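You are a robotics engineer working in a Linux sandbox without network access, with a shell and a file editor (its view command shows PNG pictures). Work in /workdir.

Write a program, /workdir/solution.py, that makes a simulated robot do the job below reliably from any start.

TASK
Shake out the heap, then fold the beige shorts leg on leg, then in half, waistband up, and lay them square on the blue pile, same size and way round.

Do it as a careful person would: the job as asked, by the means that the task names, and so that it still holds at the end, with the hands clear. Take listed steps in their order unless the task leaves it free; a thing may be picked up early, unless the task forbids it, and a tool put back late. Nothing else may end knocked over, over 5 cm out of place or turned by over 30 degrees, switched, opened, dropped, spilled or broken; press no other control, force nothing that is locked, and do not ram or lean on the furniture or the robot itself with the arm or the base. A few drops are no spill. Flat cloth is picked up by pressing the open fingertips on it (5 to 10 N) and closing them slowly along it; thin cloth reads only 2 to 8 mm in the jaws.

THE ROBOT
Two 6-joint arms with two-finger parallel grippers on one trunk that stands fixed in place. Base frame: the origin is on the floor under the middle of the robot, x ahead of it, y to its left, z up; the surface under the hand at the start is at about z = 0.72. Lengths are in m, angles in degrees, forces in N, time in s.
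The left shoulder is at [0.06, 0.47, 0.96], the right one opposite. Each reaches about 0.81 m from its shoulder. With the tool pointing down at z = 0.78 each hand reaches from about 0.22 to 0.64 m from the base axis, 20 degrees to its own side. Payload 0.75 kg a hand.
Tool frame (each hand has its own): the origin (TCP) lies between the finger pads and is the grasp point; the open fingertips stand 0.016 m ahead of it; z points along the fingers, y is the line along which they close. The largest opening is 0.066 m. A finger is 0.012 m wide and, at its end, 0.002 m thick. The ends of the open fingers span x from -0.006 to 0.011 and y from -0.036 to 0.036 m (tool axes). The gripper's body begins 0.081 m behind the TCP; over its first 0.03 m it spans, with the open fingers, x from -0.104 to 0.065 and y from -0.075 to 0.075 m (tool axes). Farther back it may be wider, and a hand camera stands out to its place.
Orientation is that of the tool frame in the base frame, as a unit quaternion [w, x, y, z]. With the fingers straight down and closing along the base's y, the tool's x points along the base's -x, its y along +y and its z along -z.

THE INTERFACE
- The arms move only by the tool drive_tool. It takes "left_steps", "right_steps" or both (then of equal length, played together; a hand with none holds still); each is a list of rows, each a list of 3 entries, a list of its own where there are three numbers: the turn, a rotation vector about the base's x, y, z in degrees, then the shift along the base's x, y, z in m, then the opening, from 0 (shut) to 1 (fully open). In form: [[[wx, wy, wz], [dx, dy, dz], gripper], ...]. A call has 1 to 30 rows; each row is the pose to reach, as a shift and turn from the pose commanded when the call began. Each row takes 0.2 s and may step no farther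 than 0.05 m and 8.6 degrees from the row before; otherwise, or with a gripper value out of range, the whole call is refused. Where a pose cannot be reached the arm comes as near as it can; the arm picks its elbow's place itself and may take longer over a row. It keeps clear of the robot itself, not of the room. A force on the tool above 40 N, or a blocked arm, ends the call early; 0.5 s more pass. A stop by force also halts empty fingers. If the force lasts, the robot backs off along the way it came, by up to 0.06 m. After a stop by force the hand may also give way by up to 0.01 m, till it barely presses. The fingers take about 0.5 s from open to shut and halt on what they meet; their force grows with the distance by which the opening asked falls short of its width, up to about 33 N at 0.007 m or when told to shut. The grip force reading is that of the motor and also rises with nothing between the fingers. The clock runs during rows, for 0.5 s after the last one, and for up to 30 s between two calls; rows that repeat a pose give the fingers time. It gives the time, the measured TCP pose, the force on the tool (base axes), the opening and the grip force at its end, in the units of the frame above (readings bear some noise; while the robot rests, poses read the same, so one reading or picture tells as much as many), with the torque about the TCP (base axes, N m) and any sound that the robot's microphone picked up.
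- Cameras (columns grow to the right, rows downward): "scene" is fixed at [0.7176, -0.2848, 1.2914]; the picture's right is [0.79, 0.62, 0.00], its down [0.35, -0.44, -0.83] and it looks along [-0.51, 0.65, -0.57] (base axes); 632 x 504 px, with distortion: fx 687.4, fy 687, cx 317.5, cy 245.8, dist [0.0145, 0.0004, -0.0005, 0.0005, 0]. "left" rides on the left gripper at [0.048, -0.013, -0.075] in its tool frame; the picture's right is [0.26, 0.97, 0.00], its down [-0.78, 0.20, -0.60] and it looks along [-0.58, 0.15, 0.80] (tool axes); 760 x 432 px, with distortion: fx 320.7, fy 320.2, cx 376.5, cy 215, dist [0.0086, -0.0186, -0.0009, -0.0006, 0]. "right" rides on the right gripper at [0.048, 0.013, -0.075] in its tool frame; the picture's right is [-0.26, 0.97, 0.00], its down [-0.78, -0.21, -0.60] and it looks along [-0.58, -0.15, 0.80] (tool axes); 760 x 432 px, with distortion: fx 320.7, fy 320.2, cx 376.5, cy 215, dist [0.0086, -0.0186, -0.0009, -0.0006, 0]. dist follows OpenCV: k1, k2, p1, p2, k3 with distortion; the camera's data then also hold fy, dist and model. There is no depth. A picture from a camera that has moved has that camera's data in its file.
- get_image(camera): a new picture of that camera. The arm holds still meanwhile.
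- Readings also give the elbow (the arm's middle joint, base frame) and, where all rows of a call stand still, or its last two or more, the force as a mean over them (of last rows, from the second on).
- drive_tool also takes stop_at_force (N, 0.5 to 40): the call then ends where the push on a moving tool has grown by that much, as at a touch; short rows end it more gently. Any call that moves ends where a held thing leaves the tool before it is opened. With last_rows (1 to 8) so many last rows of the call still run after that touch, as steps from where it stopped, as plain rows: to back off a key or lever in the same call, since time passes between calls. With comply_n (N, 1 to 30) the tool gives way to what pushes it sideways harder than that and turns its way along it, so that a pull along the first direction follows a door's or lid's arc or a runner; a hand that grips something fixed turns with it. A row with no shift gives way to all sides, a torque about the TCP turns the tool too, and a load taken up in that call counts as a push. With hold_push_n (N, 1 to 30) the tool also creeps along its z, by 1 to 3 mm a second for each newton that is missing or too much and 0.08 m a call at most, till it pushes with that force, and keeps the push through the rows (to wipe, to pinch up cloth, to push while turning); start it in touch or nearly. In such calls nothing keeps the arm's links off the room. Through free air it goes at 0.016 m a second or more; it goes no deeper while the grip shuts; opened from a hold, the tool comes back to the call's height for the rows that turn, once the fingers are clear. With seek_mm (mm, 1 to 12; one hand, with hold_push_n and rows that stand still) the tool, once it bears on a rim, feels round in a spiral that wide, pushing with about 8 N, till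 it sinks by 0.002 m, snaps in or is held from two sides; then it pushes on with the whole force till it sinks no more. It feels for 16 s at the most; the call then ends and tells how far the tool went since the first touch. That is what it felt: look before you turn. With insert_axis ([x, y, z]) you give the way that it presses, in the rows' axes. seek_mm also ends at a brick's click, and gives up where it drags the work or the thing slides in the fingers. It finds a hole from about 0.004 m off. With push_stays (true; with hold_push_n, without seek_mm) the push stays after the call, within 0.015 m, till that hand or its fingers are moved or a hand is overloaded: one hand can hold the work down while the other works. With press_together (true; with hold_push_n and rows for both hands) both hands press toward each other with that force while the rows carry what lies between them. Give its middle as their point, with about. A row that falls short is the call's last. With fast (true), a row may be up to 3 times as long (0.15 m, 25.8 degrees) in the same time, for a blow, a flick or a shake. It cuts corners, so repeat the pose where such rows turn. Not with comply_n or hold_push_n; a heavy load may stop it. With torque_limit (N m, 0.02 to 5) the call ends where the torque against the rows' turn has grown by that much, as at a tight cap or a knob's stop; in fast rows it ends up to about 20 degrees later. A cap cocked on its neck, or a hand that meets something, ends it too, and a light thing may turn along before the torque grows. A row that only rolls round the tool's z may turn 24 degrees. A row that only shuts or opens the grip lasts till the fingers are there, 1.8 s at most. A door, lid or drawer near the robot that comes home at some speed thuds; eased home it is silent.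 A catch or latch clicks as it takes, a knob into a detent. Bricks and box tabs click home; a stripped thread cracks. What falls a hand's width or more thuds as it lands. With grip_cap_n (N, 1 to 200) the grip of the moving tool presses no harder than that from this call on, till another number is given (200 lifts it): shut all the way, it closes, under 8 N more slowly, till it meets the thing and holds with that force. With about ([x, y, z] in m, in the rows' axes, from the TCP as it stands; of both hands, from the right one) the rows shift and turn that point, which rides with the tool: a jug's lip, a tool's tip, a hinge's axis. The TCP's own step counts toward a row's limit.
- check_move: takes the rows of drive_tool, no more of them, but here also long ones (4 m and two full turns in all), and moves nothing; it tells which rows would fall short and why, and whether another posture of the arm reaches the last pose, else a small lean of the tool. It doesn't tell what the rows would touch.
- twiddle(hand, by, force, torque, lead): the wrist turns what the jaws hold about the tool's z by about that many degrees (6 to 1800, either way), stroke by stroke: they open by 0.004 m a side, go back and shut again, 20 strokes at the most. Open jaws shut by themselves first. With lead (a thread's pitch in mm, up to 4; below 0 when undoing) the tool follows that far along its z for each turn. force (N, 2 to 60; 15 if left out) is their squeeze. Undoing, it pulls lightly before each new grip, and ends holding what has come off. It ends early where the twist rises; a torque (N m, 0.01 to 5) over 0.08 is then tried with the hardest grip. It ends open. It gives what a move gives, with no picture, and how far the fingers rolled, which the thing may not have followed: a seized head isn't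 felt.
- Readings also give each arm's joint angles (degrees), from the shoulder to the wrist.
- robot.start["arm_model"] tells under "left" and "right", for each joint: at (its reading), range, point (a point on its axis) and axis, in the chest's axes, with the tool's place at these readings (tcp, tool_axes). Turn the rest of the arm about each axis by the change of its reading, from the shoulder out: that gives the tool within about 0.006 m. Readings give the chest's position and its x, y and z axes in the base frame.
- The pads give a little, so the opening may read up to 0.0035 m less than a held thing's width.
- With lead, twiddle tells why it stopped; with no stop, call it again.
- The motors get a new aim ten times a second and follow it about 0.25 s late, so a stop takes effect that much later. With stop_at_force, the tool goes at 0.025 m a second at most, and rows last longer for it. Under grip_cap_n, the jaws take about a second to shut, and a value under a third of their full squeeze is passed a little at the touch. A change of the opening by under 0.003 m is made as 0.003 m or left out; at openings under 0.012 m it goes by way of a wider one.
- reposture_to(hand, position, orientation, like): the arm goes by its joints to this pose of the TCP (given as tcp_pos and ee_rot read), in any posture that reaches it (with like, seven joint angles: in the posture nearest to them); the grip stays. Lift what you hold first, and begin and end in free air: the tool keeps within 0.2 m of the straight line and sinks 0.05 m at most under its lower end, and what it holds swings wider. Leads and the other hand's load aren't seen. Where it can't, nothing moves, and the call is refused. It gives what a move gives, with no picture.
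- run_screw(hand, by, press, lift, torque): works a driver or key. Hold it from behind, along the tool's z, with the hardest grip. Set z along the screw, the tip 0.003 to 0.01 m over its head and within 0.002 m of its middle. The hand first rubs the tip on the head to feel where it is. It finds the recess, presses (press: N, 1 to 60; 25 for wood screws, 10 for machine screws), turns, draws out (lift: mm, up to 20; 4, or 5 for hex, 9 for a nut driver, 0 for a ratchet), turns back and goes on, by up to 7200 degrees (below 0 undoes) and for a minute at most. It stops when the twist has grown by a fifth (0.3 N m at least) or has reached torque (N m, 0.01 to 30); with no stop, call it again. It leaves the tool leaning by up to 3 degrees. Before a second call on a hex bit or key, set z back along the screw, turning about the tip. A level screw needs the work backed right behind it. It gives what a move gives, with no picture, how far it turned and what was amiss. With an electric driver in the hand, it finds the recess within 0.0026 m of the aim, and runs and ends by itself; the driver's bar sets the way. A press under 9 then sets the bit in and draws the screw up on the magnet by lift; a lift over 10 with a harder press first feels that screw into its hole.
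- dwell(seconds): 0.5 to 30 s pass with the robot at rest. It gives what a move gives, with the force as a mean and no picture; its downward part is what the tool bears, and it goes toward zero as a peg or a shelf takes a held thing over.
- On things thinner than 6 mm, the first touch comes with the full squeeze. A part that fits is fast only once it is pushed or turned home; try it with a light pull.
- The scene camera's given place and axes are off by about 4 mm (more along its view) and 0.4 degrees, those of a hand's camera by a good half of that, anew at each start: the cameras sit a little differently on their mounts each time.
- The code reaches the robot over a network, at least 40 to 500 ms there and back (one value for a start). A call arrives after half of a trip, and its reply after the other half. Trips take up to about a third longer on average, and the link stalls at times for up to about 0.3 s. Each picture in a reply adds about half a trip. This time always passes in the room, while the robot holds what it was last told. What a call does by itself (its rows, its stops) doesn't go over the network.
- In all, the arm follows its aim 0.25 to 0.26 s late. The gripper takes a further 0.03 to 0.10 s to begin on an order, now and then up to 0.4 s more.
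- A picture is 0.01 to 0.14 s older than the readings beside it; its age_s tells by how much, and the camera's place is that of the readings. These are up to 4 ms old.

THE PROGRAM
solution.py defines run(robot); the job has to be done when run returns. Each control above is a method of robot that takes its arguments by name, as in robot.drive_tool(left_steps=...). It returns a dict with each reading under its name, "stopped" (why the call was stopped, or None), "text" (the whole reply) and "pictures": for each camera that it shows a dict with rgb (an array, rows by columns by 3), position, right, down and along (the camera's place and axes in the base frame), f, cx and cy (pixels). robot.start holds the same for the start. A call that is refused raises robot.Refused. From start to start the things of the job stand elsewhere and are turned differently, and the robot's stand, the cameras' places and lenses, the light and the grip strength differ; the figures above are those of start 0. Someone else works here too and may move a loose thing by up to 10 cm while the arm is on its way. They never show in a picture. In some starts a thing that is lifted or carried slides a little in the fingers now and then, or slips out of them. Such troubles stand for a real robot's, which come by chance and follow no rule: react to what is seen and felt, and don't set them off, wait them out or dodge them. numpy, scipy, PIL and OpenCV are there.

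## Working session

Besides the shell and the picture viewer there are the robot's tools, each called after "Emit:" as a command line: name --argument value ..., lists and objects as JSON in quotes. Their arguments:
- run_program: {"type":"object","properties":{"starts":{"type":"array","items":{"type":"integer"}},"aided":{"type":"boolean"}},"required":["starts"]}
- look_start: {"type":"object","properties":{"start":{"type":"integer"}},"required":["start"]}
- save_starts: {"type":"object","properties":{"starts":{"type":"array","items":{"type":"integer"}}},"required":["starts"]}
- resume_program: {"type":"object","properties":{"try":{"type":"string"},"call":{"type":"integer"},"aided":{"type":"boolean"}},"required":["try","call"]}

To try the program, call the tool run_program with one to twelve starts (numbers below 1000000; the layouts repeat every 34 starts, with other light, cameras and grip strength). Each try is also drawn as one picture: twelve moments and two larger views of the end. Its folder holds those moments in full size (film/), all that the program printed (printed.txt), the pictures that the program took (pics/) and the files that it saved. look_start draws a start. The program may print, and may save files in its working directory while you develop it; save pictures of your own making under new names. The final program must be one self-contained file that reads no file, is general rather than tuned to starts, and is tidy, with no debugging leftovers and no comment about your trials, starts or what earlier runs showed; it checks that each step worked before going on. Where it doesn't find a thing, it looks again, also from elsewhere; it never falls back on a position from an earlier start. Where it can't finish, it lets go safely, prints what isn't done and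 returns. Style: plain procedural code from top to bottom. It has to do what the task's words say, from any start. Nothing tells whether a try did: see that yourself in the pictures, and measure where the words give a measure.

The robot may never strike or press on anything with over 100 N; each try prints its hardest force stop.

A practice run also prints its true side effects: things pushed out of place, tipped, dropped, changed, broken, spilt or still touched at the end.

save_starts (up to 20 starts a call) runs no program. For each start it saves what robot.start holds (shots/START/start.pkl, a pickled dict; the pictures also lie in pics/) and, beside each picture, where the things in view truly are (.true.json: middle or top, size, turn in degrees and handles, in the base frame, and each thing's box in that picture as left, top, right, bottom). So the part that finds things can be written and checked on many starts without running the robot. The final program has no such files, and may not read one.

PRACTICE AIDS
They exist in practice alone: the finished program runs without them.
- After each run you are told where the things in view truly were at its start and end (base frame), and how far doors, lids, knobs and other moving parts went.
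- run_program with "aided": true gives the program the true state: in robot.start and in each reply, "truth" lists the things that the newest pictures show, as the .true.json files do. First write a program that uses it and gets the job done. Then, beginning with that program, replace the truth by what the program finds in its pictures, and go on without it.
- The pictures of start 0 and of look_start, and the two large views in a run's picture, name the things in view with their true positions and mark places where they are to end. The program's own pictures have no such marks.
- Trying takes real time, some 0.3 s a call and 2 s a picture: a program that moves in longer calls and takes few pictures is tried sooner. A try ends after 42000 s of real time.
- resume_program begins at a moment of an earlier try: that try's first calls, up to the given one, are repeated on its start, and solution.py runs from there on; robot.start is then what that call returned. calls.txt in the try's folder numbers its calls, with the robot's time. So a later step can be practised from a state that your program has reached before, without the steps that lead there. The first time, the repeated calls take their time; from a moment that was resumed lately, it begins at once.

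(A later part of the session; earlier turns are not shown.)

```bash
cd /workdir; cat dev/d_job.py
```

```text
# ---------------------------------------------------------------- looking

def picture(h):
    reply = S['robot'].get_image(camera=h)
    record(h, reply)  # DEV
    view = make_view(h, reply['pictures'][h])
    return settle(view) if 'board' in S['fit'] else view


def rest_way(h):
    p = np.array([0.33, 0.42 * SIDE[h], 1.08])
    return way(p, radial(h, p, 15, 60 * SIDE[h]), 1, 0.12, by_joints=True)


def look_way(h, xy, height, swing=0):
    """Waypoint from which the hand's camera sees xy from above, between its fingers."""
    lean_to = azimuth(h, xy) + swing * SIDE[h]
    for lean in range(47, 100, 4):
        tool = orient(lean_to + 155 * SIDE[h], lean, lean_to)
        ray = tool.apply([-0.78, 0.13 * SIDE[h], 0.62])
        p = at(xy, TABLE) + ray * height / ray[2] - tool.apply([0.048, -0.013 * SIDE[h], -0.075])
        if reachable(h, p, tool, 0.025):
            return way(p, tool, 1, 0.12, by_joints=True)
    return look_way(h, xy, height, swing - 10) if swing > 0 else rest_way(h)


def look(targets, height, swings=(0,), parked=()):
    """Pictures from above of each hand's target."""
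    views = []
    for swing in swings:
        ways = {h: [look_way(h, xy, height, swing)] for h, xy in targets.items()}
        move({**ways, **{h: [rest_way(h)] for h in parked}}, hold=1)
        views += [picture(h) for h in targets]
    return views


def survey():
    """Looks round, calibrates the cameras and finds table, pile, heap and clutter."""
    views = [make_view(h, start) for h, start in S['robot'].start['pictures'].items()]
    for rise in (0.0, 0.1):
        for x, y, z, lean, twist in SURVEY_POSES:
            move({h: [way([x, y * SIDE[h], z + rise], radial(h, [x, y * SIDE[h]], lean, twist * SIDE[h]), 1, 0.1)]
                  for h in HANDS}, hold=1)
            views += [picture(h) for h in HANDS]
        table = guess_table(views)
        if table is None:
            continue
        S['fit']['table'] = table
        calibrate(views, (0.15, 0.08, 0.04))
        pile = find_pile(views)
        if pile is None:
            continue
        S['fit']['board'] = guess_board(views, fit_box(pile))
        calibrate(views, (0.04, 0.02))
        cloth, pile = find_cloth(views)[0], find_pile(views)
        if cloth is None or pile is None:
            continue
        S['pile'] = fit_box(pile)
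        S['middle'], S['clutter'] = cells_of(cloth).mean(0), find_clutter(views, cloth)
        S['near'] = np.sort(box_corners(S['fit']['table'])[:, 0])[:2].mean()
        S['room'] = [cells_of(S['clutter'])[:, 1].max(initial=-0.35), box_corners(S['fit']['board'])[:, 1].min()]
        note('survey', S['near'], np.array(S['room']), S['pile'], S['fit']['left'][6:].round(1), S['fit']['right'][6:].round(1))  # DEV
        return True
    return False


# ---------------------------------------------------------------- handling cloth

def touch_point(xy, tool, level):
    """Where the TCP is when the fingertips touch the level at xy."""
    axes = tool.as_matrix()
    tip = TIP_DEPTH * axes[:, 2]
    return at(xy - tip[:2], level - tip[2] - min(0.011 * axes[2, 0], -0.006 * axes[2, 0]))


def has_room(p, tool):
    """Whether the gripper's body keeps off the clutter and off the robot's own stand."""
    body = p + tool.apply([[x, side * y, -0.07] for x, y in ((0, 0), (0, 0.08), (-0.105, 0.04), (0.075, 0.04)) for side in (1, -1)])
    return body[0, 0] > NEAREST and not (sample(S['clutter'], body) & (body[:, 2] < TABLE + CLUTTER_HEIGHT)).any()


def pinch_tool(h, places, yaws, leeway=30, leans=range(-36, 46, 4)):
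    """The most upright tool with level fingertips that reaches the places, its pads about along one of yaws."""
    choices = [(abs(off) * 20 / max(leeway, 1) + abs(lean) + 25 * rank, yaw + off, lean)
               for rank, yaw in enumerate(yaws) for off in range(-leeway, leeway + 1, 10) for lean in leans]
    for _, yaw, lean in sorted(choices):
        tool = orient(yaw, lean, yaw if abs(wrap(yaw - azimuth(h, places[0]))) < 90 else yaw + 180)
        touches = [touch_point(xy, tool, TABLE) for xy in places]
        if all(reachable(h, p - 0.01 * UP, tool, 0.012) and has_room(p, tool) for p in touches):
            return tool
    return None


def edge_bite(h, point, outward, yaws, depth=None, **limits):
    """A pinch over an edge: one finger pins the cloth, the other sweeps in from beside it."""
    start = point + outward * (HALF_OPENING - (depth or BITE))
    places = [start, start - outward * SWEEP]
    return places + [pinch_tool(h, places, yaws, **limits)]


def holds(hands):
    return all(0.0005 < S['reply'][h + '_width'] < 0.035 for h in hands)


def pinch(bites, cloth, level=TABLE, opening=1.0):
    """Presses the open fingertips down and closes them; a bite is where they land, where they meet, and the tool."""
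    if any(tool is None for _, _, tool in bites.values()):
        note('no tool', {h: b[0].round(3) for h, b in bites.items()})  # DEV
        return False
    S['facing'].update({h: 90 * np.sign(tool.apply([-1, 0, 0])[1]) for h, (_, _, tool) in bites.items()})
    touch = {h: touch_point(start, tool, level) for h, (start, _, tool) in bites.items()}
    ways = {}
    for h, (_, _, tool) in bites.items():
        back = -tool.apply(UP) if tool.apply([1, 0, 0])[2] < 0 else UP
        ways[h] = [way(touch[h] + 0.09 * back + 0.08 * UP, tool, 1, 0.11, by_joints=True), way(touch[h] + 0.09 * back)]
    if not move(ways):
        return False
    tag('hover')  # DEV
    for h in bites:
        shift = cloth_shift(picture(h), cloth, bites[h][0], level)
        if shift is None:
            return False
        touch[h][:2] += shift
    move({h: [way(touch[h] + 0.055 * UP, grip=opening), way(touch[h] + 0.025 * UP)] for h in bites})
    report('low', bites)  # DEV
    for h in bites:
        S['sent'][h] = reading(h)
    move({h: [way(touch[h] + 0.004 * UP, rows=3)] for h in bites}, hold=5, hold_push_n=PUSH, insert_axis=[0, 0, -1])
    report('press', bites)  # DEV
    for h in bites:
        S[h][0] = at(S[h][0], measured(h)[0][2] - 0.005)
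        S['sent'][h] = with_errors(h, *S[h][:2], -1)
    meet = {h: S[h][0] + at(end - start, 0) for h, (start, end, _) in bites.items()}
    move({h: [way(meet[h], grip=0.15, rows=5), way(meet[h] + 0.006 * UP, grip=0)] for h in bites}, hold=1, grip_cap_n=200)
    report('shut', bites)  # DEV
    move({h: [way(meet[h] + 0.012 * UP, grip=0), way(rows=2), way(meet[h] + 0.05 * UP, rows=2)] for h in bites},
         grip_cap_n=SQUEEZE)
    report('lift', bites)  # DEV
    if not holds(bites):
        release(bites)
        return False
    return True


def release(hands, away=np.zeros(2), rise=0.0):
    """Opens the fingers, and on leaving wipes what stood up between them down towards away."""
    ways = {}
    for h in hands:
        p, tool = S[h][:2]
        yaw = heading(tool.apply([-1, 0, 0]))
        ways[h] = []
        for far, up, grip, rows in ((0.01, 0.002 + rise, 0.55, 3), (0.04, 0.01 + rise, 0.55, 3), (0.048, 0.05, 0.55, 2),
                                    (0.03, 0.13, 1, 2)):
            pose = p + at(far * away, up), tool
            if not reachable(h, *pose):
                tip = pose[0] + GRIP_DEPTH * tool.apply(UP)
                pose = reach_pose(h, tip, azimuth(h, tip) + wrap(yaw - azimuth(h, tip)), 30)
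            ways[h].append(way(*pose, grip, rows=rows))
    move(ways, grip_cap_n=200)


def carry(h, tip, yaw, step=0.048, lean=0):
    return way(*reach_pose(h, tip, yaw, lean), step=step)


def dangle(xy, z, twist, step):
    """Waypoint for the left hand while the shorts hang from it."""
    return way(*reach_pose('left', at(xy, z), azimuth('left', xy) + twist, 39), step=step, by_joints=True)


def shake(hands, times):
    move({h: [way(S[h][0] - 0.1 * k * UP, step=0.12) for _ in range(times) for k in (1, 0)] for h in hands}, hold=1)
    report('shake', hands)  # DEV
    return holds(hands)


def carry_between(span, stations):
    """Carries an edge between the hands; a station is its middle, its yaw and tilt, the row length and the lean."""
    ways = {h: [] for h in HANDS}
    for middle, yaw, tilt, step, lean in stations:
        half = Rot.from_euler('ZX', [yaw, tilt], degrees=True).apply([0, span / 2, 0])
        for h in HANDS:
            ways[h].append(carry(h, middle + SIDE[h] * half, yaw + S['facing'][h], step, lean))
    move(ways)
    return holds(HANDS)


# ---------------------------------------------------------------- the job

def take_first_corner():
    """The left hand pinches the corner of the heap that looks most like one of the waistband's."""
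    for attempt in range(4):
        tag('heap')  # DEV
        cloth, bare = find_cloth(look({'left': S['middle']}, 0.42 + 0.04 * attempt, (0, SWING), ['right']))
        if cloth is None:
            continue
        S['middle'] = cells_of(cloth).mean(0)
        corners = sorted(find_corners(cloth, bare), key=lambda corner: roundness(corner) + 60 * min(
            [np.linalg.norm(corner['point'] - hint) for hint in S['hints']], default=0))
        corners = dev_corner(corners, (3,) if not S['hints'] else (2, 3))  # DEV
        for corner in corners[:2]:
            inward = unit(sum(corner['edges']))
            place = corner['point'] + inward * (0.018 + corner['blunt'])
            bite, opening = [place, place + 0.003 * inward, pinch_tool('left', [place], [heading(inward)], 50)], 0.72
            if FIRST == 'edge':
                edge = corner['edges'][0]
                bite, opening = edge_bite('left', corner['point'] + (0.015 + corner['blunt']) * edge, towards(heading(edge) - 90),
                                          [heading(edge)], 0.032), 1
            if bite[2] is not None:
                if pinch({'left': bite}, cloth, opening=opening):
                    return True
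                break
    return False


def take_second_corner():
    """Shakes the shorts from the left hand, lays them out in a curve, and pinches the waistband's far corner."""
    goal = np.array([max(0.33, S['near'] + 0.14), np.clip(S['room'][0] + 0.08, 0.025, 0.06)])
    ahead, aside = towards(DRAG), towards(DRAG + VEER)
    base = goal + [0.09, -0.016]
    for twist in TWISTS:
        move({'left': [dangle(S['left'][0][:2], S['left'][0][2] + 0.1, inverse('left', *S['left'][:2])[0][5] * -1, 0.05),
                       dangle(base - 0.1 * ahead, 1.41, twist, 0.08)], 'right': [way(), rest_way('right')]})
        if not shake(['left'], 2):
            return False
        dev_hang()  # DEV
        move({'left': [dangle(base - 0.36 * ahead, 1.37, twist, 0.1), dangle(base - 0.39 * ahead, 1.26, twist, 0.08),
                       dangle(base - 0.09 * ahead, 1.09, twist, 0.07), dangle(base + 0.03 * ahead, 1.02, twist, 0.06),
                       dangle(base + 0.03 * ahead + 0.1 * aside, 0.95, twist, 0.05),
                       dangle(base + 0.03 * ahead + 0.18 * aside, 0.87, twist, 0.04)]})
        held, views = fingertip('left'), []
        S['hints'], S['middle'] = [held[:2]], base - 0.1 * ahead
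        if not holds(['left']):
            return False
        tag('fan')  # DEV
        for aim, height in ((goal - [0.01, 0.05], 0.4), (goal + [0.04, -0.12], 0.45)):
            views += look({'right': aim}, height)
            cloth, bare = find_cloth(views)
            if cloth is None:
                continue
            found = []
            for corner in find_corners(cloth, bare):
                span, to_hand = np.linalg.norm(at(corner['point'], TABLE) - held), unit(held[:2] - corner['point'])
                corner['edges'].sort(key=lambda edge: -edge @ to_hand)
                if 0.27 < span < 0.37 and corner['edges'][0] @ to_hand > 0.5:
                    found.append(corner)
            found = dev_corner(sorted(found, key=roundness), (2, 3), find_corners(cloth, bare), held)  # DEV
            if found:
                corner = min(found, key=roundness)
                waist, seam = corner['edges']
                outward = unit(waist * (seam @ waist) - seam)
                if pinch({'right': edge_bite('right', corner['point'] + (INSET + corner['blunt']) * waist, outward,
                                             [heading(waist)], leeway=40)}, cloth):
                    S['facing'] = {'left': 270, 'right': 90}
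                    return holds(HANDS)
                views = []
        tag('x')  # DEV
        move({'right': [rest_way('right')]})
    return False


def lay_flat():
    """Shakes the shorts by their waistband and flings them out; gives the waistband's ends and how open they lie."""
    x, y = max(0.31, S['near'] + 0.08), np.clip(S['room'][0] + 0.27, 0.04, 0.2)
    far = min(0.66, SHOULDER['right'][0] + np.sqrt(FARTHEST ** 2 - (y - WAIST_SPAN / 2 - SHOULDER['right'][1]) ** 2))
    if not (carry_between(WAIST_SPAN - 0.03, [([0.36, y, 1.0], 0, 0, 0.06, 21)])
            and carry_between(WAIST_SPAN, [([far - FLING, y, 1.29], 0, 0, 0.08, 42)]) and shake(HANDS, 3)):
        return None
    snap('scene', 'spread')  # DEV
    laid = carry_between(WAIST_SPAN, [([far, y, 1.2], 0, 0, SPEED, 66), ([far + 0.025, y, 1.1], 0, 0, 0.1, 60),
                                      ([far - 0.055, y, 0.97], 0, 0, 0.05, 48), ([0.42, y, 0.83], 0, 0, 0.048, 21),
                                      ([x + 0.03, y, 0.77], 0, 0, 0.04, 0), ([x, y, TABLE + 0.012], 0, 0, 0.03, 0)])
    S['hints'], S['middle'] = [fingertip(h)[:2] + [-0.03, 0.018 * SIDE[h]] for h in HANDS], np.array([x + 0.1, y])
    if not laid:
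        return None
    release(HANDS, np.array([-0.9, 0.0]))
    tag('flat')  # DEV
    cloth, bare = find_cloth(look({'left': [x + 0.12, y + 0.16], 'right': [x + 0.12, y - 0.16]}, 0.52))
    if cloth is None:
        return None
    left, right = S['hints'] = waist_ends(cloth, *S['hints'])
    across, down = unit(left - right), towards(heading(left - right) - 90)
    shape = [(0.0, 0.18), (0.2, 0.24), (0.4, 0.24), (0.4, -0.24), (0.2, -0.24), (0.0, -0.18)]
    covered = 1 - bare[polygon_mask([(left + right) / 2 + a * down + b * across for a, b in shape])].mean()
    note('flat', left, right, float(covered)); truth('flat')  # DEV
    return cloth, left, right, covered


def waist_bites(left, right):
    across = unit(left - right)
    return {h: edge_bite(h, end - SIDE[h] * across * INSET, towards(heading(across) + 90), [heading(-SIDE[h] * across)])
            for h, end in zip(HANDS, (left, right))}


def peek(lean_to):
    """Tips the left hand about its fingertips so that its camera looks down past what it holds."""
    tip, tool = S['left'][0] + GRIP_DEPTH * S['left'][1].apply(UP), orient(lean_to + 180, 55, lean_to)
    move({'left': [way(tip - GRIP_DEPTH * tool.apply(UP), tool, rows=3)]}, hold=1)
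    return picture('left')


def pinch_doubled(cloth, left, right, outward):
    """Both hands take the doubled waistband, whose ends lie about at left and right; gives their distance."""
    across = towards(heading(outward) + 90) * np.sign(towards(heading(outward) + 90) @ (left - right))
    bites, places = {}, []
    for h, end, inset, leans in (('left', left, INSET, range(20, 33, 4)), ('right', right, STACK_INSET, range(28, 46, 4))):
        end = edge_point(cloth, end - 0.03 * SIDE[h] * across, outward)
        end = edge_point(cloth, end - 0.02 * outward, SIDE[h] * across, 0.006)
        places.append(edge_point(cloth, end - inset * SIDE[h] * across, outward))
        bites[h] = edge_bite(h, places[-1], outward, [heading(across)], STACK_BITE, leeway=10, leans=leans)
    note('doubled', *places)  # DEV
    if not pinch(bites, cloth):
        return None
    span = np.linalg.norm(fingertip('left') - fingertip('right'))
    carry_between(span, [(at(np.mean(places, 0) - 0.1 * outward, 0.93), 0, 0, 0.05, 33)])
    tag('stack')  # DEV
    kind = sample(top_view(peek(-90 - 20 * np.sign(outward[0])), TABLE), np.linspace(*places, 30) - 0.015 * outward)
    note('left behind', (kind == TAN).mean(), (kind == GREEN).mean())  # DEV
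    if not dev_stack():  # DEV
        carry_between(span, [(at(np.mean(places, 0) - STACK_BITE * outward, TABLE + 0.025), heading(across) - 90, 0, 0.04, 33)])
        release(HANDS, outward, 0.006)
        return None
    return span


def put_down():
    """Lays whatever the hands still hold on the middle of the table, and lets go."""
    x, y = max(0.36, S['near'] + 0.17), np.clip(S['room'][0] + 0.2, 0.0, 0.12)
    if holds(HANDS):
        span = np.linalg.norm(fingertip('left') - fingertip('right'))
        carry_between(span, [([x + 0.1, y + 0.05, 1.1], 0, 0, 0.07, 45), ([x - 0.03, y + 0.05, TABLE + 0.03], 0, 0, 0.05, 33)])
    else:
        for h in HANDS:
            if holds([h]):
                tips = [x, y + 0.1 * SIDE[h], 1.15], [x, y - 0.1 * SIDE[h], 0.95], [x + 0.02, y + 0.05 * SIDE[h], TABLE + 0.06]
                move({h: [carry(h, tip, -90 * SIDE[h], 0.07) for tip in tips], OTHER[h]: [rest_way(OTHER[h])] * 3})
    held = [h for h in HANDS if holds([h])]
    if held:
        S['hints'], S['middle'] = [fingertip(h)[:2] for h in held], np.array([x + 0.04, y + 0.05])
        release(held)


def shake_out():
    """From the heap to shorts that lie open with their waistband towards the robot."""
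    if not (take_first_corner() and take_second_corner()):
        return None
    for attempt in range(3):
        flat = lay_flat()
        if flat is None:
            return None
        cloth, left, right, covered = flat
        if covered > OPEN_ENOUGH and WAIST_SPAN < np.linalg.norm(left - right) < WAIST_SPAN + 0.055:
            return cloth, left, right
        if attempt == 2 or covered < 0.6 or not pinch(waist_bites(left, right), cloth):
            return None


def fold_legs(cloth, left, right):
    """Lays the waistband's left end on its right one and lifts it doubled, so that leg falls on leg."""
    across, down = unit(left - right), towards(heading(left - right) - 90)
    if not pinch({'left': edge_bite('left', left - INSET * across, -down, [heading(across)])}, cloth):
        return None
    centre, radius = (left + right) / 2 - 0.003 * across, np.linalg.norm(left - right) / 2 - INSET + 0.003
    arc = [(centre + across * radius * towards(a)[0] + down * (BITE + 0.02 * towards(a)[1]), 0.85 * radius * towards(a)[1], a)
           for a in range(30, 181, 30)]
    move({'left': [carry('left', at(xy, TABLE + 0.02 + rise), heading(across) - a, 0.045) for xy, rise, a in arc]})
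    S['hints'] = [right]
    if not holds(['left']):
        return None
    release(['left'], -WIPE * down, RISE)
    for attempt in range(3):
        tag('leg')  # DEV
        cloth, _ = find_cloth(look({'left': (centre + right) / 2 + 0.04 * down}, 0.36, parked=['right']))
        truth('leg')  # DEV
        span = cloth is not None and pinch_doubled(cloth, centre, right, -down)
        if span:
            return span
    return None


def within(place, points):
    """Points given along and to the left of a place (x, y, heading), in the base frame."""
    return place[:2] + np.asarray(points) @ np.array([towards(place[2]), towards(place[2] + 90)])


def folding_place():
    """Where the corner between both folds is to lie, and its heading: on bare table and in both hands' reach."""
    free = box_mask(S['fit']['table']) & ~box_mask(S['fit']['board'], -0.02) & ~S['clutter']
    room = (cv2.distanceTransform(np.uint8(free), cv2.DIST_L2, 3) - cv2.distanceTransform(np.uint8(~free), cv2.DIST_L2, 3)) * CELL
    shape = [(-0.02, 0), (-0.02, -0.28), (0.1, -0.31), (0.24, -0.33), (0.25, -0.25), (0.3, -0.19), (0.28, 0), (0.14, 0)]

    def merit(place):
        stretch = np.linalg.norm(within(place, (0.265, -0.155)) - SHOULDER['right'][:2])
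        margins = np.r_[sample(room, within(place, shape)).min(), 0.71 - stretch, place[0] - 0.225]
        return -np.exp(-margins / 0.02).sum() - abs(place[2]) / 100 - place[0]

    return max((np.array([x, y, turn]) for x in np.arange(0.25, 0.37, 0.015) for y in np.arange(0.06, 0.33, 0.015)
                for turn in range(-25, 11, 5)), key=merit)


def lay_legs(place, span):
    """Lets the doubled legs down on the table, hung askew so that they spread; gives where they came to lie."""
    back, touch = towards(180 - TILT), np.array([0.21, -0.09 - 0.34 * np.tan(np.radians(TILT))])
    stations = [(at(within(place, touch + s * back), z), place[2] - TILT, TILT, step, lean) for s, z, step, lean in (
        (0.0, 1.33, 0.08, 51), (-0.055, 1.22, 0.04, 45), (0.055, 1.14, 0.03, 42), (0.2, 1.02, 0.035, 36), (0.24, 0.96, 0.035, 36))]
    if not (carry_between(span, stations[:1]) and shake(HANDS, 2)):
        return None
    snap('scene', 'half')  # DEV
    if not carry_between(span, stations[1:]):
        return None
    snap('scene', 'z'); tag('legs')  # DEV
    cloth, _ = find_cloth([peek(place[2] - TILT - 108)])
    if cloth is None:
        return None
    legs = (cells_of(cloth) - place[:2]) @ np.array([towards(place[2]), towards(place[2] + 90)]).T
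    legs = legs[(legs[:, 0] > 0.12) & (legs[:, 1] < 0.03)]
    if len(legs) < 200:
        return None
    hem, side = np.percentile(legs[:, 0], 95), np.percentile(legs[:, 1], 0.5)
    note('legs', TILT, place, hem, side, np.percentile(legs[:, 1], 99.5))  # DEV
    return np.r_[within(place, np.clip([hem - 0.21, side + 0.31], -0.04, 0.04)), place[2]]


def fold_half(span):
    """Lays the legs on the table and the waistband over them."""
    aim = folding_place()
    for tilt in TILTS:
        globals().update(TILT=tilt)  # DEV
        place = lay_legs(aim, span)
    if place is None or not carry_between(span, [(at(within(place, (u, v - span / 2)), z), place[2], tilt, step, 33) for u, v, z, tilt, step in (
            (0.06, -0.03, 0.93, TILT / 3, 0.035), (0.165, -INSET, 0.85, 0, 0.035), (0.22, -INSET, TABLE + 0.028, 0, 0.03))]):
        return False
    report('folded')  # DEV
    S['hints'], S['middle'], S['place'] = [within(place, (0.27, -0.18))], within(place, (0.13, -0.13)), place
    release(HANDS, towards(place[2]), RISE / 2)
    return True


def see_folded():
    tag('folded')  # DEV
    cloth, _ = find_cloth(look({'left': S['middle']}, 0.52, (0, SWING), ['right']))
    note('folded', fit_box(cloth)); truth('folded')  # DEV
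    return cloth


def see_pile():
    tag('pile')  # DEV
    views = look({'left': S['pile'][:2]}, 0.56, (SWING, 0), ['right'])
    pile = find_pile(views)
    note('pile', pile is not None and fit_box(pile), TR.get('folded blue shorts'))  # DEV
    return pile


def draw_onto_pile(cloth, pile):
    """Draws the folded shorts up onto the pile by the corner where both folds meet."""
    turn = S['place'][2]
    axes = np.array([towards(turn), towards(turn + 90)])
    local = outline(cloth) @ axes.T
    corner = np.array([np.percentile(local[:, 0], 8), np.percentile(local[:, 1], 90)]) @ axes
    if not pinch({'left': dev_bite(cloth, tip_of(cloth, turn + 135), corner, turn)}, cloth):
        return False
    start, yaw = fingertip('left')[:2], heading(S['left'][1].apply([-1, 0, 0]))
    yaw = azimuth('left', start) + wrap(yaw - azimuth('left', start))
    ahead = heading(start - cells_of(cloth).mean(0))
    last = ahead + pile[4] - turn + STEER
    end = box_corners(pile)[1] + turn_z(pile[4] - turn).apply(at(start - corner, 0))[:2]
    tails = [start - TRAIL * towards(ahead), end - TRAIL * towards(last)]
    length = np.linalg.norm(tails[1] - tails[0])
    track = CubicHermiteSpline([0, length], tails, [1.3 * towards(ahead), 1.3 * towards(last)])
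    ways, over = [], box_mask(pile, 0.06)
    for s in np.linspace(0, length, 19)[1:]:
        xy = track(s) + TRAIL * unit(track(s, 1))
        ways.append(carry('left', at(xy, TABLE + (LIFT if sample(over, xy) else 0.035)), yaw + heading(track(s, 1)) - ahead, 0.04))
    note('draw', corner, start, end, ahead)  # DEV
    dev_watch(ways)  # DEV
    move({'left': ways + [carry('left', at(end, TABLE + PILE_HEIGHT + 0.014), yaw + last - ahead)]})
    report('placed', ['left'])  # DEV
    release(['left'], towards(D['out'] + pile[4]))
    return True


def run(robot):
    S.update(robot=robot, reply=robot.start, hints=[], facing={}, fit={'scene': np.zeros(6), 'left': np.zeros(12), 'right': np.zeros(12)})
    S['sent'] = {h: reading(h) for h in HANDS}
    for h in HANDS:
        S[h] = measured(h) + [1.0]
    dev_start()  # DEV
    if not survey():
        print('Not done: the table, the pile or the heap was not found.')
        return
    for _ in range(2):
        flat = shake_out()
        span = flat and fold_legs(*flat)
        if span and fold_half(span):
            pile = see_pile()
            if pile is not None and draw_onto_pile(see_folded(), fit_box(pile)):
                dev_end(pile)  # DEV
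            return
        if S['reply']['time_s'] > 75: return  # DEV
        put_down()
```

```bash
cd /workdir; cat dev/e14.py; cat dev/devlib.py; cat dev/build.sh
```

```text
STARTS=[0,1,6,8,12,14,10,21,3,5,17,27]
def variant(v): return dict(FIRST=('diag','edge')[v%2],DRAG=(-70,-78)[v//2%2],VEER=(65,78)[v//2%2],TWISTS=((70,100,40),(100,70,40))[v//4%2],TILTS=((12,24,18),(18,12,24),(24,18,15))[v%3],FLING=(0.3,0.36)[v//6],SPEED=(0.1,0.13)[v//3%2],GRAB=('fold','fold','diag')[v//4],TRAIL=(0.18,0.235)[v//2%2],WIPE=(1,0.7)[v//3%2],RISE=(0.008,0.014)[v//6])
def dev_stack():
    t=truth('stack')
    if not t or min(t['own_corners'][2][2],t['own_corners'][3][2])>0.84 or 'MOCK' in globals(): return True
    note('STACK FAILED'); return False
def dev_bite(cloth,tip,corner,turn):
    D['out']={'diag':135,'fold':180}[GRAB]; out=towards(D['out']+turn)
    if GRAB=='diag': return edge_bite('left',tip,out,[45+turn],0.042)
    return edge_bite('left',edge_point(cloth,corner-0.035*towards(turn+90),out),out,[turn-90,turn+90],0.042)
def dev_watch(ways):
    n=len(ways)//3; w=look_way('right',[0.38,0.06],0.55); 
    move({'left':ways[:n],'right':[w]+[way() for _ in range(n-1)]}); del ways[:n]
    for m in (n,3,99):
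        move({'left':ways[:m]}); del ways[:m]; snap('right','carry'); report('carry',['left'])
def dev_look(name):
    tag(name); views=look({'left':S['pile'][:2]},0.56,(SWING,0),['right']); truth('end'); tag('x'); return views
def dev_end(pile): dev_look('end'); snap('scene','final')
def dev_hang():
    t=snap('scene','hang')
    if t: c=np.array(t['own_corners']); note('hang W2az',round(heading(c[2]-c[3])),'H1',round(heading(c[0]-c[3])),'H2',round(heading(c[1]-c[3])))
import time,pickle,warnings
warnings.filterwarnings('ignore')
T0=time.time(); TR={}; LOG=[]; D={'tag':'survey'}
def note(*a):
    with open('log.txt','a') as f: print('[%d|%.1f]'%(time.time()-T0,S['reply']['time_s']),*[np.round(x,3).tolist() if isinstance(x,(np.ndarray,float)) else x for x in a],file=f)
def report(tag,hands=HANDS):
    r=S['reply']
    for h in hands:
        m=measured(h); note(tag,h,m[0],'err',np.round((m[0]-S[h][0])*1000).astype(int),'r',np.round(np.degrees((S[h][1].inv()*m[1]).as_rotvec()),1),'Fz',r[h+'_force'][2],'w',r[h+'_width']*1000,'g',r[h+'_grasp_force'])
def absorb(r):
    for t in r.get('truth',[]) or []:
        if t['name'].startswith('folded') and t['centre'][2]<0.745: continue
        TR[t['name']]=t
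def truth(tag=''):
    t=TR.get('beige shorts')
    if t: note('  TRUTH',tag,t['own_corners'],'neck',t['neck'],'top',t['top_z'],'open',t['lies_open'],{k:v for k,v in t.items() if k not in('name','box','own_corners','neck','centre','top_z','lies_open','corners')} or '',t['corners'] if tag in('folded','end') else '')
    return t
def tag(t): D['tag']=t
def record(h,r,tag=None):
    absorb(r)
    LOG.append(dict(h=h,tag=tag or D['tag'],truth=dict(TR),t=S['reply']['time_s'],reply={k:v for k,v in S['reply'].items() if k not in('pictures','text','truth')}))
    pickle.dump(LOG,open('log.pkl','wb'))
    pickle.dump({k:v for k,v in S.items() if k in('fit','near','room','pile','middle','hints')},open('state.pkl','wb'))
def snap(h,tag):
    r=S['robot'].get_image(camera=h); record(h,r,tag); return truth(tag) if any(t['name']=='beige shorts' for t in r.get('truth') or []) else None
def dev_start():
    robot=S['robot']
    for h in HANDS+('scene',): record(h,robot.start,'start')
    n=which(robot); D['v']=v=STARTS.index(n) if n in STARTS else 0; D['n']=n; globals().update(variant(v)); note('start',n,variant(v))
def dev_corner(corners,idx,every=None,held=None):
    t=TR.get('beige shorts')
    def miss(c): return min(np.linalg.norm(c['point']-t['own_corners'][i][:2]) for i in idx) if t else 0
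    truth(D['tag'])
    for c in (corners if every is None else every)[:6]: note('   corner','*' if miss(c)<.033 else ' ',c['point'],round(c['angle']),'round',round(roundness(c),1),'runs',np.array(c['runs']),'span',0. if held is None else float(np.linalg.norm(at(c['point'],TABLE)-held)))
    if corners and miss(corners[0])>0.033: note('VISION WRONG',corners[0]['point'])
    return [c for c in corners if miss(c)<=0.033]
#!/bin/bash
cd /workdir; cat dev/a_arm.py dev/b_see.py dev/c_find.py dev/d_job.py dev/devlib.py dev/ids.py dev/$1.py > solution.py; python3 -m py_compile solution.py
```

```bash
cd /workdir; cat dev/a_arm.py; cat dev/c_find.py
```

```text
import re

import cv2
import numpy as np
from scipy.interpolate import CubicHermiteSpline
from scipy.optimize import least_squares
from scipy.spatial.transform import Rotation as Rot

HANDS = ('left', 'right')
SIDE = {'left': 1, 'right': -1}
OTHER = {'left': 'right', 'right': 'left'}
SHOULDER = {h: np.array([0.06, 0.47 * SIDE[h], 0.96]) for h in HANDS}
UPPER_ARM, FOREARM, HAND, ELBOW_OFFSET = 0.3059, 0.30, 0.20, 11.3
TIP_DEPTH, GRIP_DEPTH, HALF_OPENING = 0.016, 0.012, 0.033
DOWN = Rot.from_quat([0, 1, 0, 0])
TABLE = 0.72
BOARD_THICKNESS, PILE_HEIGHT, CLUTTER_HEIGHT = 0.008, 0.04, 0.09
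UP = np.array([0.0, 0.0, 1.0])
CELL, MAP_ORIGIN, MAP_SHAPE = 0.002, np.array([0.08, -0.7]), (880, 480)
GREEN, TAN, BLUE, GREY_BLUE, HIDDEN = 1, 2, 3, 4, 5
SURVEY_POSES = ((0.35, 0.4, 1.12, 15, -80), (0.32, 0.22, 1.15, 5, 0), (0.35, 0.42, 1.12, 15, 80),
                (0.42, 0.48, 1.15, 30, 165), (0.42, 0.15, 1.13, 38, 165))
SWING, NEAREST, FARTHEST = 40, 0.255, 0.74
PUSH, SQUEEZE = 9, 14
BITE, STACK_BITE, SIDE_BITE, SWEEP = 0.04, 0.045, 0.05, 0.025
INSET, STACK_INSET = 0.018, 0.026
WAIST_SPAN, OPEN_ENOUGH = 0.335, 0.8
TILT, SPLAY, TRAIL, LIFT, STEER = 15, 0.0, 0.18, 0.06, 0

S = {}


# ---------------------------------------------------------------- geometry

def wrap(angle):
    return (angle + 180) % 360 - 180


def heading(v):
    return np.degrees(np.arctan2(v[1], v[0]))


def towards(angle):
    return np.array([np.cos(np.radians(angle)), np.sin(np.radians(angle))])


def unit(v):
    return np.asarray(v, float) / (np.linalg.norm(v, axis=-1, keepdims=True) + 1e-12)


def at(xy, z):
    return np.array([xy[0], xy[1], z], float)


def turn_z(angle):
    return Rot.from_euler('z', angle, degrees=True)


def orient(yaw, lean=0, lean_to=0):
    """Tool pointing down, its -x along yaw, then tipped so that it points towards lean_to."""
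    return Rot.from_rotvec(np.radians(lean) * at(towards(lean_to - 90), 0)) * turn_z(yaw) * DOWN


def azimuth(h, p):
    return heading(np.asarray(p)[:2] - SHOULDER[h][:2])


def radial(h, p, lean=0, twist=0):
    """Tool leaning outward in the plane of the arm."""
    return orient(azimuth(h, p) + twist, lean, azimuth(h, p))


def forward(h, q):
    """Tool position and rotation matrix from pan, lift, elbow, roll, pitch and twist."""
    upper, fore, wrist = Rot.from_euler('ZYZ', [[q[0], q[1] + ELBOW_OFFSET, 0], [q[0], q[1] + q[2], 0], q[3:]],
                                        degrees=True).as_matrix()
    tool = fore @ wrist
    return SHOULDER[h] + upper[:, 2] * UPPER_ARM + fore[:, 2] * FOREARM + tool[:, 2] * HAND, tool


def inverse(h, p, tool):
    """The joint angles of a pose, and the wrist's place as seen from the shoulder."""
    wrist = np.asarray(p) - HAND * tool.apply(UP) - SHOULDER[h]
    d = np.clip(np.linalg.norm(wrist), 0.1, 0.6)
    bend = 180 - np.degrees(np.arccos((UPPER_ARM ** 2 + FOREARM ** 2 - d * d) / (2 * UPPER_ARM * FOREARM)))
    lift = np.degrees(np.arctan2(np.hypot(*wrist[:2]), wrist[2])
                      - np.arccos((UPPER_ARM ** 2 + d * d - FOREARM ** 2) / (2 * UPPER_ARM * d)))
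    fore = Rot.from_euler('ZY', [heading(wrist), lift + bend], degrees=True)
    roll, pitch, twist = (fore.inv() * tool).as_euler('ZYZ', degrees=True)
    if abs(roll) > 100:
        roll, pitch, twist = wrap(roll + 180), -pitch, wrap(twist + 180)
    return np.array([heading(wrist), lift - ELBOW_OFFSET, bend + ELBOW_OFFSET, roll, pitch, twist]), wrist


def reachable(h, p, tool, spare=0.0):
    """Whether the arm takes this pose with some room left in every joint."""
    q, wrist = inverse(h, p, tool)
    _, lift, _, roll, pitch, twist = q - S['fit'][h][6:]
    out = np.hypot(*wrist[:2]) + spare
    return (0.13 < np.hypot(out, wrist[2]) < 0.592 and out > 0.08 and lift < 68
            and abs(roll) < 85 and -100 < pitch < 120 and abs(twist) < 168)


def reach_pose(h, tip, yaw, least_lean=0):
    """Pose with the fingertips at tip and the least lean; tip gives way if no lean reaches it."""
    tip = np.array(tip, float)
    twist = np.clip(yaw - azimuth(h, tip), -160, 160)
    if tip[0] < NEAREST and tip[2] < 0.88 and least_lean == 0:
        tool = orient(azimuth(h, tip) + twist, min(45, (NEAREST - tip[0]) / 0.0013), 180)
        return tip - GRIP_DEPTH * tool.apply(UP), tool
    for _ in range(70):
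        for lean in range(least_lean, max(least_lean, 48 if tip[2] < 0.83 else 90) + 1, 3):
            tool = radial(h, tip, lean, twist)
            p = tip - GRIP_DEPTH * tool.apply(UP)
            if reachable(h, p, tool, 0.012):
                return p, tool
        tip[:2] -= 0.008 * towards(azimuth(h, tip)) * np.sign(np.linalg.norm(tip[:2] - SHOULDER[h][:2]) - 0.4)
    return p, tool


def with_errors(h, p, tool, sign):
    """A pose as read turned into the true one (sign 1), or the other way round (sign -1)."""
    q = inverse(h, p, tool)[0]
    before, after = forward(h, q), forward(h, q + sign * S['fit'][h][6:])
    return [p + after[0] - before[0], Rot.from_matrix(after[1] @ before[1].T) * tool]


# ---------------------------------------------------------------- moving

def reading(h):
    w, x, y, z = S['reply'][h + '_ee_rot']
    return [np.array(S['reply'][h + '_tcp_pos']), Rot.from_quat([x, y, z, w])]


def measured(h):
    return with_errors(h, *reading(h), 1)


def fingertip(h):
    p, tool = measured(h)
    return p + GRIP_DEPTH * tool.apply(UP)


def between(h, a, b, s, by_joints):
    """Pose part way from a to b, either by the joints or straight with the tool turning along with the arm."""
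    grip = a[2] + (b[2] - a[2]) * s
    if by_joints:
        ends = [inverse(h, *e[:2])[0] for e in (a, b)]
        p, axes = forward(h, ends[0] + (ends[1] - ends[0]) * s)
        return [p, Rot.from_matrix(axes), grip]
    ends = [(turn_z(-azimuth(h, e[0])) * e[1] * DOWN.inv()).as_euler('YXZ') for e in (a, b)]
    p = a[0] + (b[0] - a[0]) * s
    return [p, turn_z(azimuth(h, p)) * Rot.from_euler('YXZ', ends[0] + (ends[1] - ends[0]) * s) * DOWN, grip]


def row_sizes(paths):
    return np.array([(np.linalg.norm(a[0] - b[0]), np.degrees((a[1] * b[1].inv()).magnitude()))
                     for rows in paths for a, b in zip(rows, rows[1:])])


def way(p=None, tool=None, grip=None, step=0.048, rows=1, by_joints=False):
    """A waypoint; what is left out stays as it is. step is the longest row, rows their least number."""
    return {'pose': [None if p is None else np.array(p, float), tool, grip], 'step': step, 'rows': rows,
            'by_joints': by_joints}


def plan(ways):
    """The poses to send for these waypoints, row by row, and the row at which each waypoint is reached."""
    path, arrivals = {h: [S['sent'][h][:2] + S[h][2:]] for h in ways}, []
    for points in zip(*ways.values()):
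        goal, least = {}, 1
        for h, w in zip(ways, points):
            w['pose'] = pose = [old if new is None else new for old, new in zip(S[h], w['pose'])]
            least = max(least, w['rows'], int(np.ceil(np.linalg.norm(pose[0] - S[h][0]) / w['step'] - 1e-6)))
            S[h], goal[h] = list(pose), with_errors(h, *pose[:2], -1) + pose[2:]
        for count in range(least, least + 60):
            shares = np.arange(count + 1) / count
            if not arrivals and any(w['by_joints'] for w in points):
                shares = np.r_[0, np.linspace(0.35 / count, 1, count + 1)]
            part = {h: [between(h, path[h][-1], goal[h], s, w['by_joints'] or count > least + 20) for s in shares]
                    for h, w in zip(ways, points)}
            if (row_sizes(part.values()) < [0.14, 24]).all():
                break
        for h in ways:
            path[h] += part[h][1:]
        arrivals.append(len(path[h]) - 1)
    return path, arrivals


def move(ways, hold=0, tries=3, **options):
    """Drives each hand through its waypoints, all in step; after a stop it goes on more slowly. False if it fell short."""
    path, arrivals = plan(ways)
    path = {h: rows + rows[-1:] * hold for h, rows in path.items()}
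    fast = {'fast': True} if (row_sizes(path.values()) > [0.0498, 8.5]).any() else {}
    for first in range(0, arrivals[-1] + hold, 30):
        steps = {h + '_steps': [[np.degrees((r[1] * rows[first][1].inv()).as_rotvec()).round(4).tolist(),
                                 (r[0] - rows[first][0]).round(6).tolist(), float(np.clip(r[2], 0, 1))]
                                for r in rows[first + 1:first + 31]] for h, rows in path.items()}
        reply = S['reply'] = S['robot'].drive_tool(**steps, **fast, **options)
        short = ' '.join(str(reply[key]) for key in reply if 'reach' in key)
        if reply['stopped'] or short:
            note('STOPPED', reply['stopped'], short, arrivals)  # DEV
            row = first + int((re.findall(r'row (\d+)', reply['stopped'] or short) + [1])[0])
            for h in ways:
                S[h], S['sent'][h] = measured(h) + path[h][row][2:], reading(h)
            done = int(np.searchsorted(arrivals[:-1], row)) + bool(short)
            if tries == 1 or done == len(arrivals):
                return False
            rest = {h: [dict(w, step=min(w['step'], 0.04)) for w in points[done:]] for h, points in ways.items()}
            return move(rest, hold, tries - 1, **options)
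    S['sent'].update({h: rows[-1] for h, rows in path.items()})
    return True


def find_cloth(views):
    """Where the beige cloth covers the table, and where bare table was seen."""
    kinds = np.array([top_view(view, TABLE + 0.006) for view in views])
    bare = morph((kinds == GREEN).any(0), cv2.MORPH_OPEN, 0.004)
    tan = (kinds == TAN).any(0) & ~bare & box_mask(S['fit']['table'], -0.006) & ~box_mask(S['fit']['board'], 0.008)
    found = blobs(morph(morph(tan, cv2.MORPH_CLOSE, 0.002), cv2.MORPH_OPEN, 0.002))
    warmth = np.zeros(MAP_SHAPE)
    for view, kind in zip(views, kinds):
        rgb = top_view(view, TABLE + 0.006, 'rgb') + 3.0
        warmth += (kind == TAN) * (1 - rgb[..., 2] / rgb[..., 0])
    warmth /= np.maximum((kinds == TAN).sum(0), 1)
    found = [blob for blob in found if cells_of(blob)[:, 1].min() < S['fit']['board'][1]]
    return max(found, key=lambda blob: (warmth[blob] ** 2).sum()) if found else None, bare


def find_corners(cloth, bare):
    """The corners of the cloth's outline that stand against bare table."""
    line = outline(cloth)
    length = np.r_[0, np.cumsum(np.linalg.norm(np.diff(line[::2], axis=0), axis=1))]
    line = np.stack([np.interp(np.arange(0, length[-1], CELL), length, axis) for axis in line[::2].T], 1)
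    back, ahead = unit(np.roll(line, 7, 0) - line), unit(np.roll(line, -7, 0) - line)
    opening = (heading(back.T) - heading(ahead.T)) % 360
    near_bare = morph(bare, cv2.MORPH_DILATE, 0.008)
    corners = []
    for i in np.flatnonzero(opening < 140):
        if np.roll(opening, 8 - i)[:17].argmin() != 8:
            continue
        arms = [line[(i + way_round * np.arange(3, 17)) % len(line)] for way_round in (1, -1)]
        edges = [unit(arm[7:].mean(0) - arm[:7].mean(0)) for arm in arms]
        angle = (heading(edges[1]) - heading(edges[0])) % 360
        if not 40 < angle < 135 or sample(near_bare, np.vstack(arms)).mean() < 0.8:
            continue
        reach = np.linalg.solve(np.array([edges[0], -edges[1]]).T, arms[1].mean(0) - arms[0].mean(0))
        point = arms[0].mean(0) + reach[0] * edges[0]
        runs = []
        for way_round, edge in zip((1, -1), edges):
            rest = line[(i + way_round * np.arange(4, 120)) % len(line)] - point
            astray = np.abs(rest @ towards(heading(edge) + 90)) > 0.002 + 0.1 * np.abs(rest @ edge)
            runs.append(CELL * (4 + np.r_[astray, True].argmax()))
        ring = point + 0.045 * towards(np.arange(0, 360, 5)).T
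        corners.append({'point': point, 'edges': edges, 'angle': angle, 'runs': runs,
                        'blunt': np.linalg.norm(line - point, axis=1).min(), 'crowd': sample(cloth, ring).mean()})
    return corners



def find_clutter(views, cloth):
    """What stands on the table to the right of the cloth, within reach."""
    kinds = np.array([top_view(view, TABLE + CLUTTER_HEIGHT) for view in views])
    other = np.isin(kinds, (0, BLUE, GREY_BLUE)).sum(0) > 3 * np.isin(kinds, (GREEN, TAN)).sum(0) + 1
    clutter = np.zeros(MAP_SHAPE, bool)
    for blob in blobs(morph(other & box_mask(S['fit']['table'], -0.06), cv2.MORPH_OPEN, 0.02)):
        if cells_of(blob)[:, 1].max() < cells_of(cloth)[:, 1].mean() and cells_of(blob)[:, 0].min() < 0.7:
            clutter |= blob
    return clutter


def roundness(corner):
    """Small for the sharp square corner of a waistband, large for a fold."""
    return corner['blunt'] / 0.002 + abs(corner['angle'] - 90) / 12 + abs(corner['crowd'] - 0.26) / 0.04


def edge_point(cloth, point, outward, lane=0.012):
    """Where the cloth ends on the way outward through point."""
    along, across = np.meshgrid(np.arange(-0.07, 0.07, CELL), np.linspace(-lane, lane, 7))
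    inside = sample(cloth, point + along[..., None] * outward + across[..., None] * towards(heading(outward) + 90))
    return point + outward * (along[inside].max() if inside.any() else 0.0)


def tip_of(mask, angle):
    """The point of a mask that lies farthest towards angle."""
    line = outline(mask)
    reach = line @ towards(angle)
    return line[reach > reach.max() - 0.003].mean(0)


def waist_ends(cloth, left, right):
    """The two ends of the waistband's edge, which lies towards the robot from about left to about right."""
    outward = towards(heading(left - right) + 90)
    edge = np.array([edge_point(cloth, left + (right - left) * s, outward, CELL) for s in np.linspace(0.08, 0.92, 20)])
    fit = cv2.fitLine(np.float32(edge), cv2.DIST_L1, 0, 1e-4, 1e-4).ravel()
    along, middle = fit[:2] * np.sign(fit[:2] @ (left - right)), fit[2:]
    outward = towards(heading(along) + 90)
    ends = []
    for guess, sideways in ((left, along), (right, -along)):
        end = middle + along * ((guess - middle) @ along)
        end = edge_point(cloth, end - 0.024 * outward, sideways, 0.006) + 0.024 * outward
        ends.append(edge_point(cloth, end - 0.022 * sideways, outward) + 0.022 * sideways)
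    return ends


def cloth_shift(view, cloth, point, level):
    """How far the cloth's outline near point lies from its place in the map; None if it is gone."""
    kind, centre, span = top_view(view, level + 0.008), tuple(np.round(to_cell(point))), 12
    seen = cv2.getRectSubPix(np.float32(kind == TAN) - np.isin(kind, (GREEN, BLUE, GREY_BLUE)), (49, 49), centre)
    if np.abs(seen).sum() < 200:
        return np.zeros(2)
    known = cv2.getRectSubPix(np.float32(cloth) * 2 - 1, (49 + 2 * span,) * 2, centre)
    agreement = cv2.matchTemplate(known, seen, cv2.TM_CCORR).ravel() / np.abs(seen).sum()
    shifts = (span - np.mgrid[:2 * span + 1, :2 * span + 1][::-1].reshape(2, -1).T) * CELL
    best = np.argmax(agreement - 2.5 * np.linalg.norm(shifts, axis=1))
    note('track', np.round(shifts[best] * 1000), float(agreement[best]))  # DEV
    return shifts[best] if agreement[best] > 0.55 else None
```

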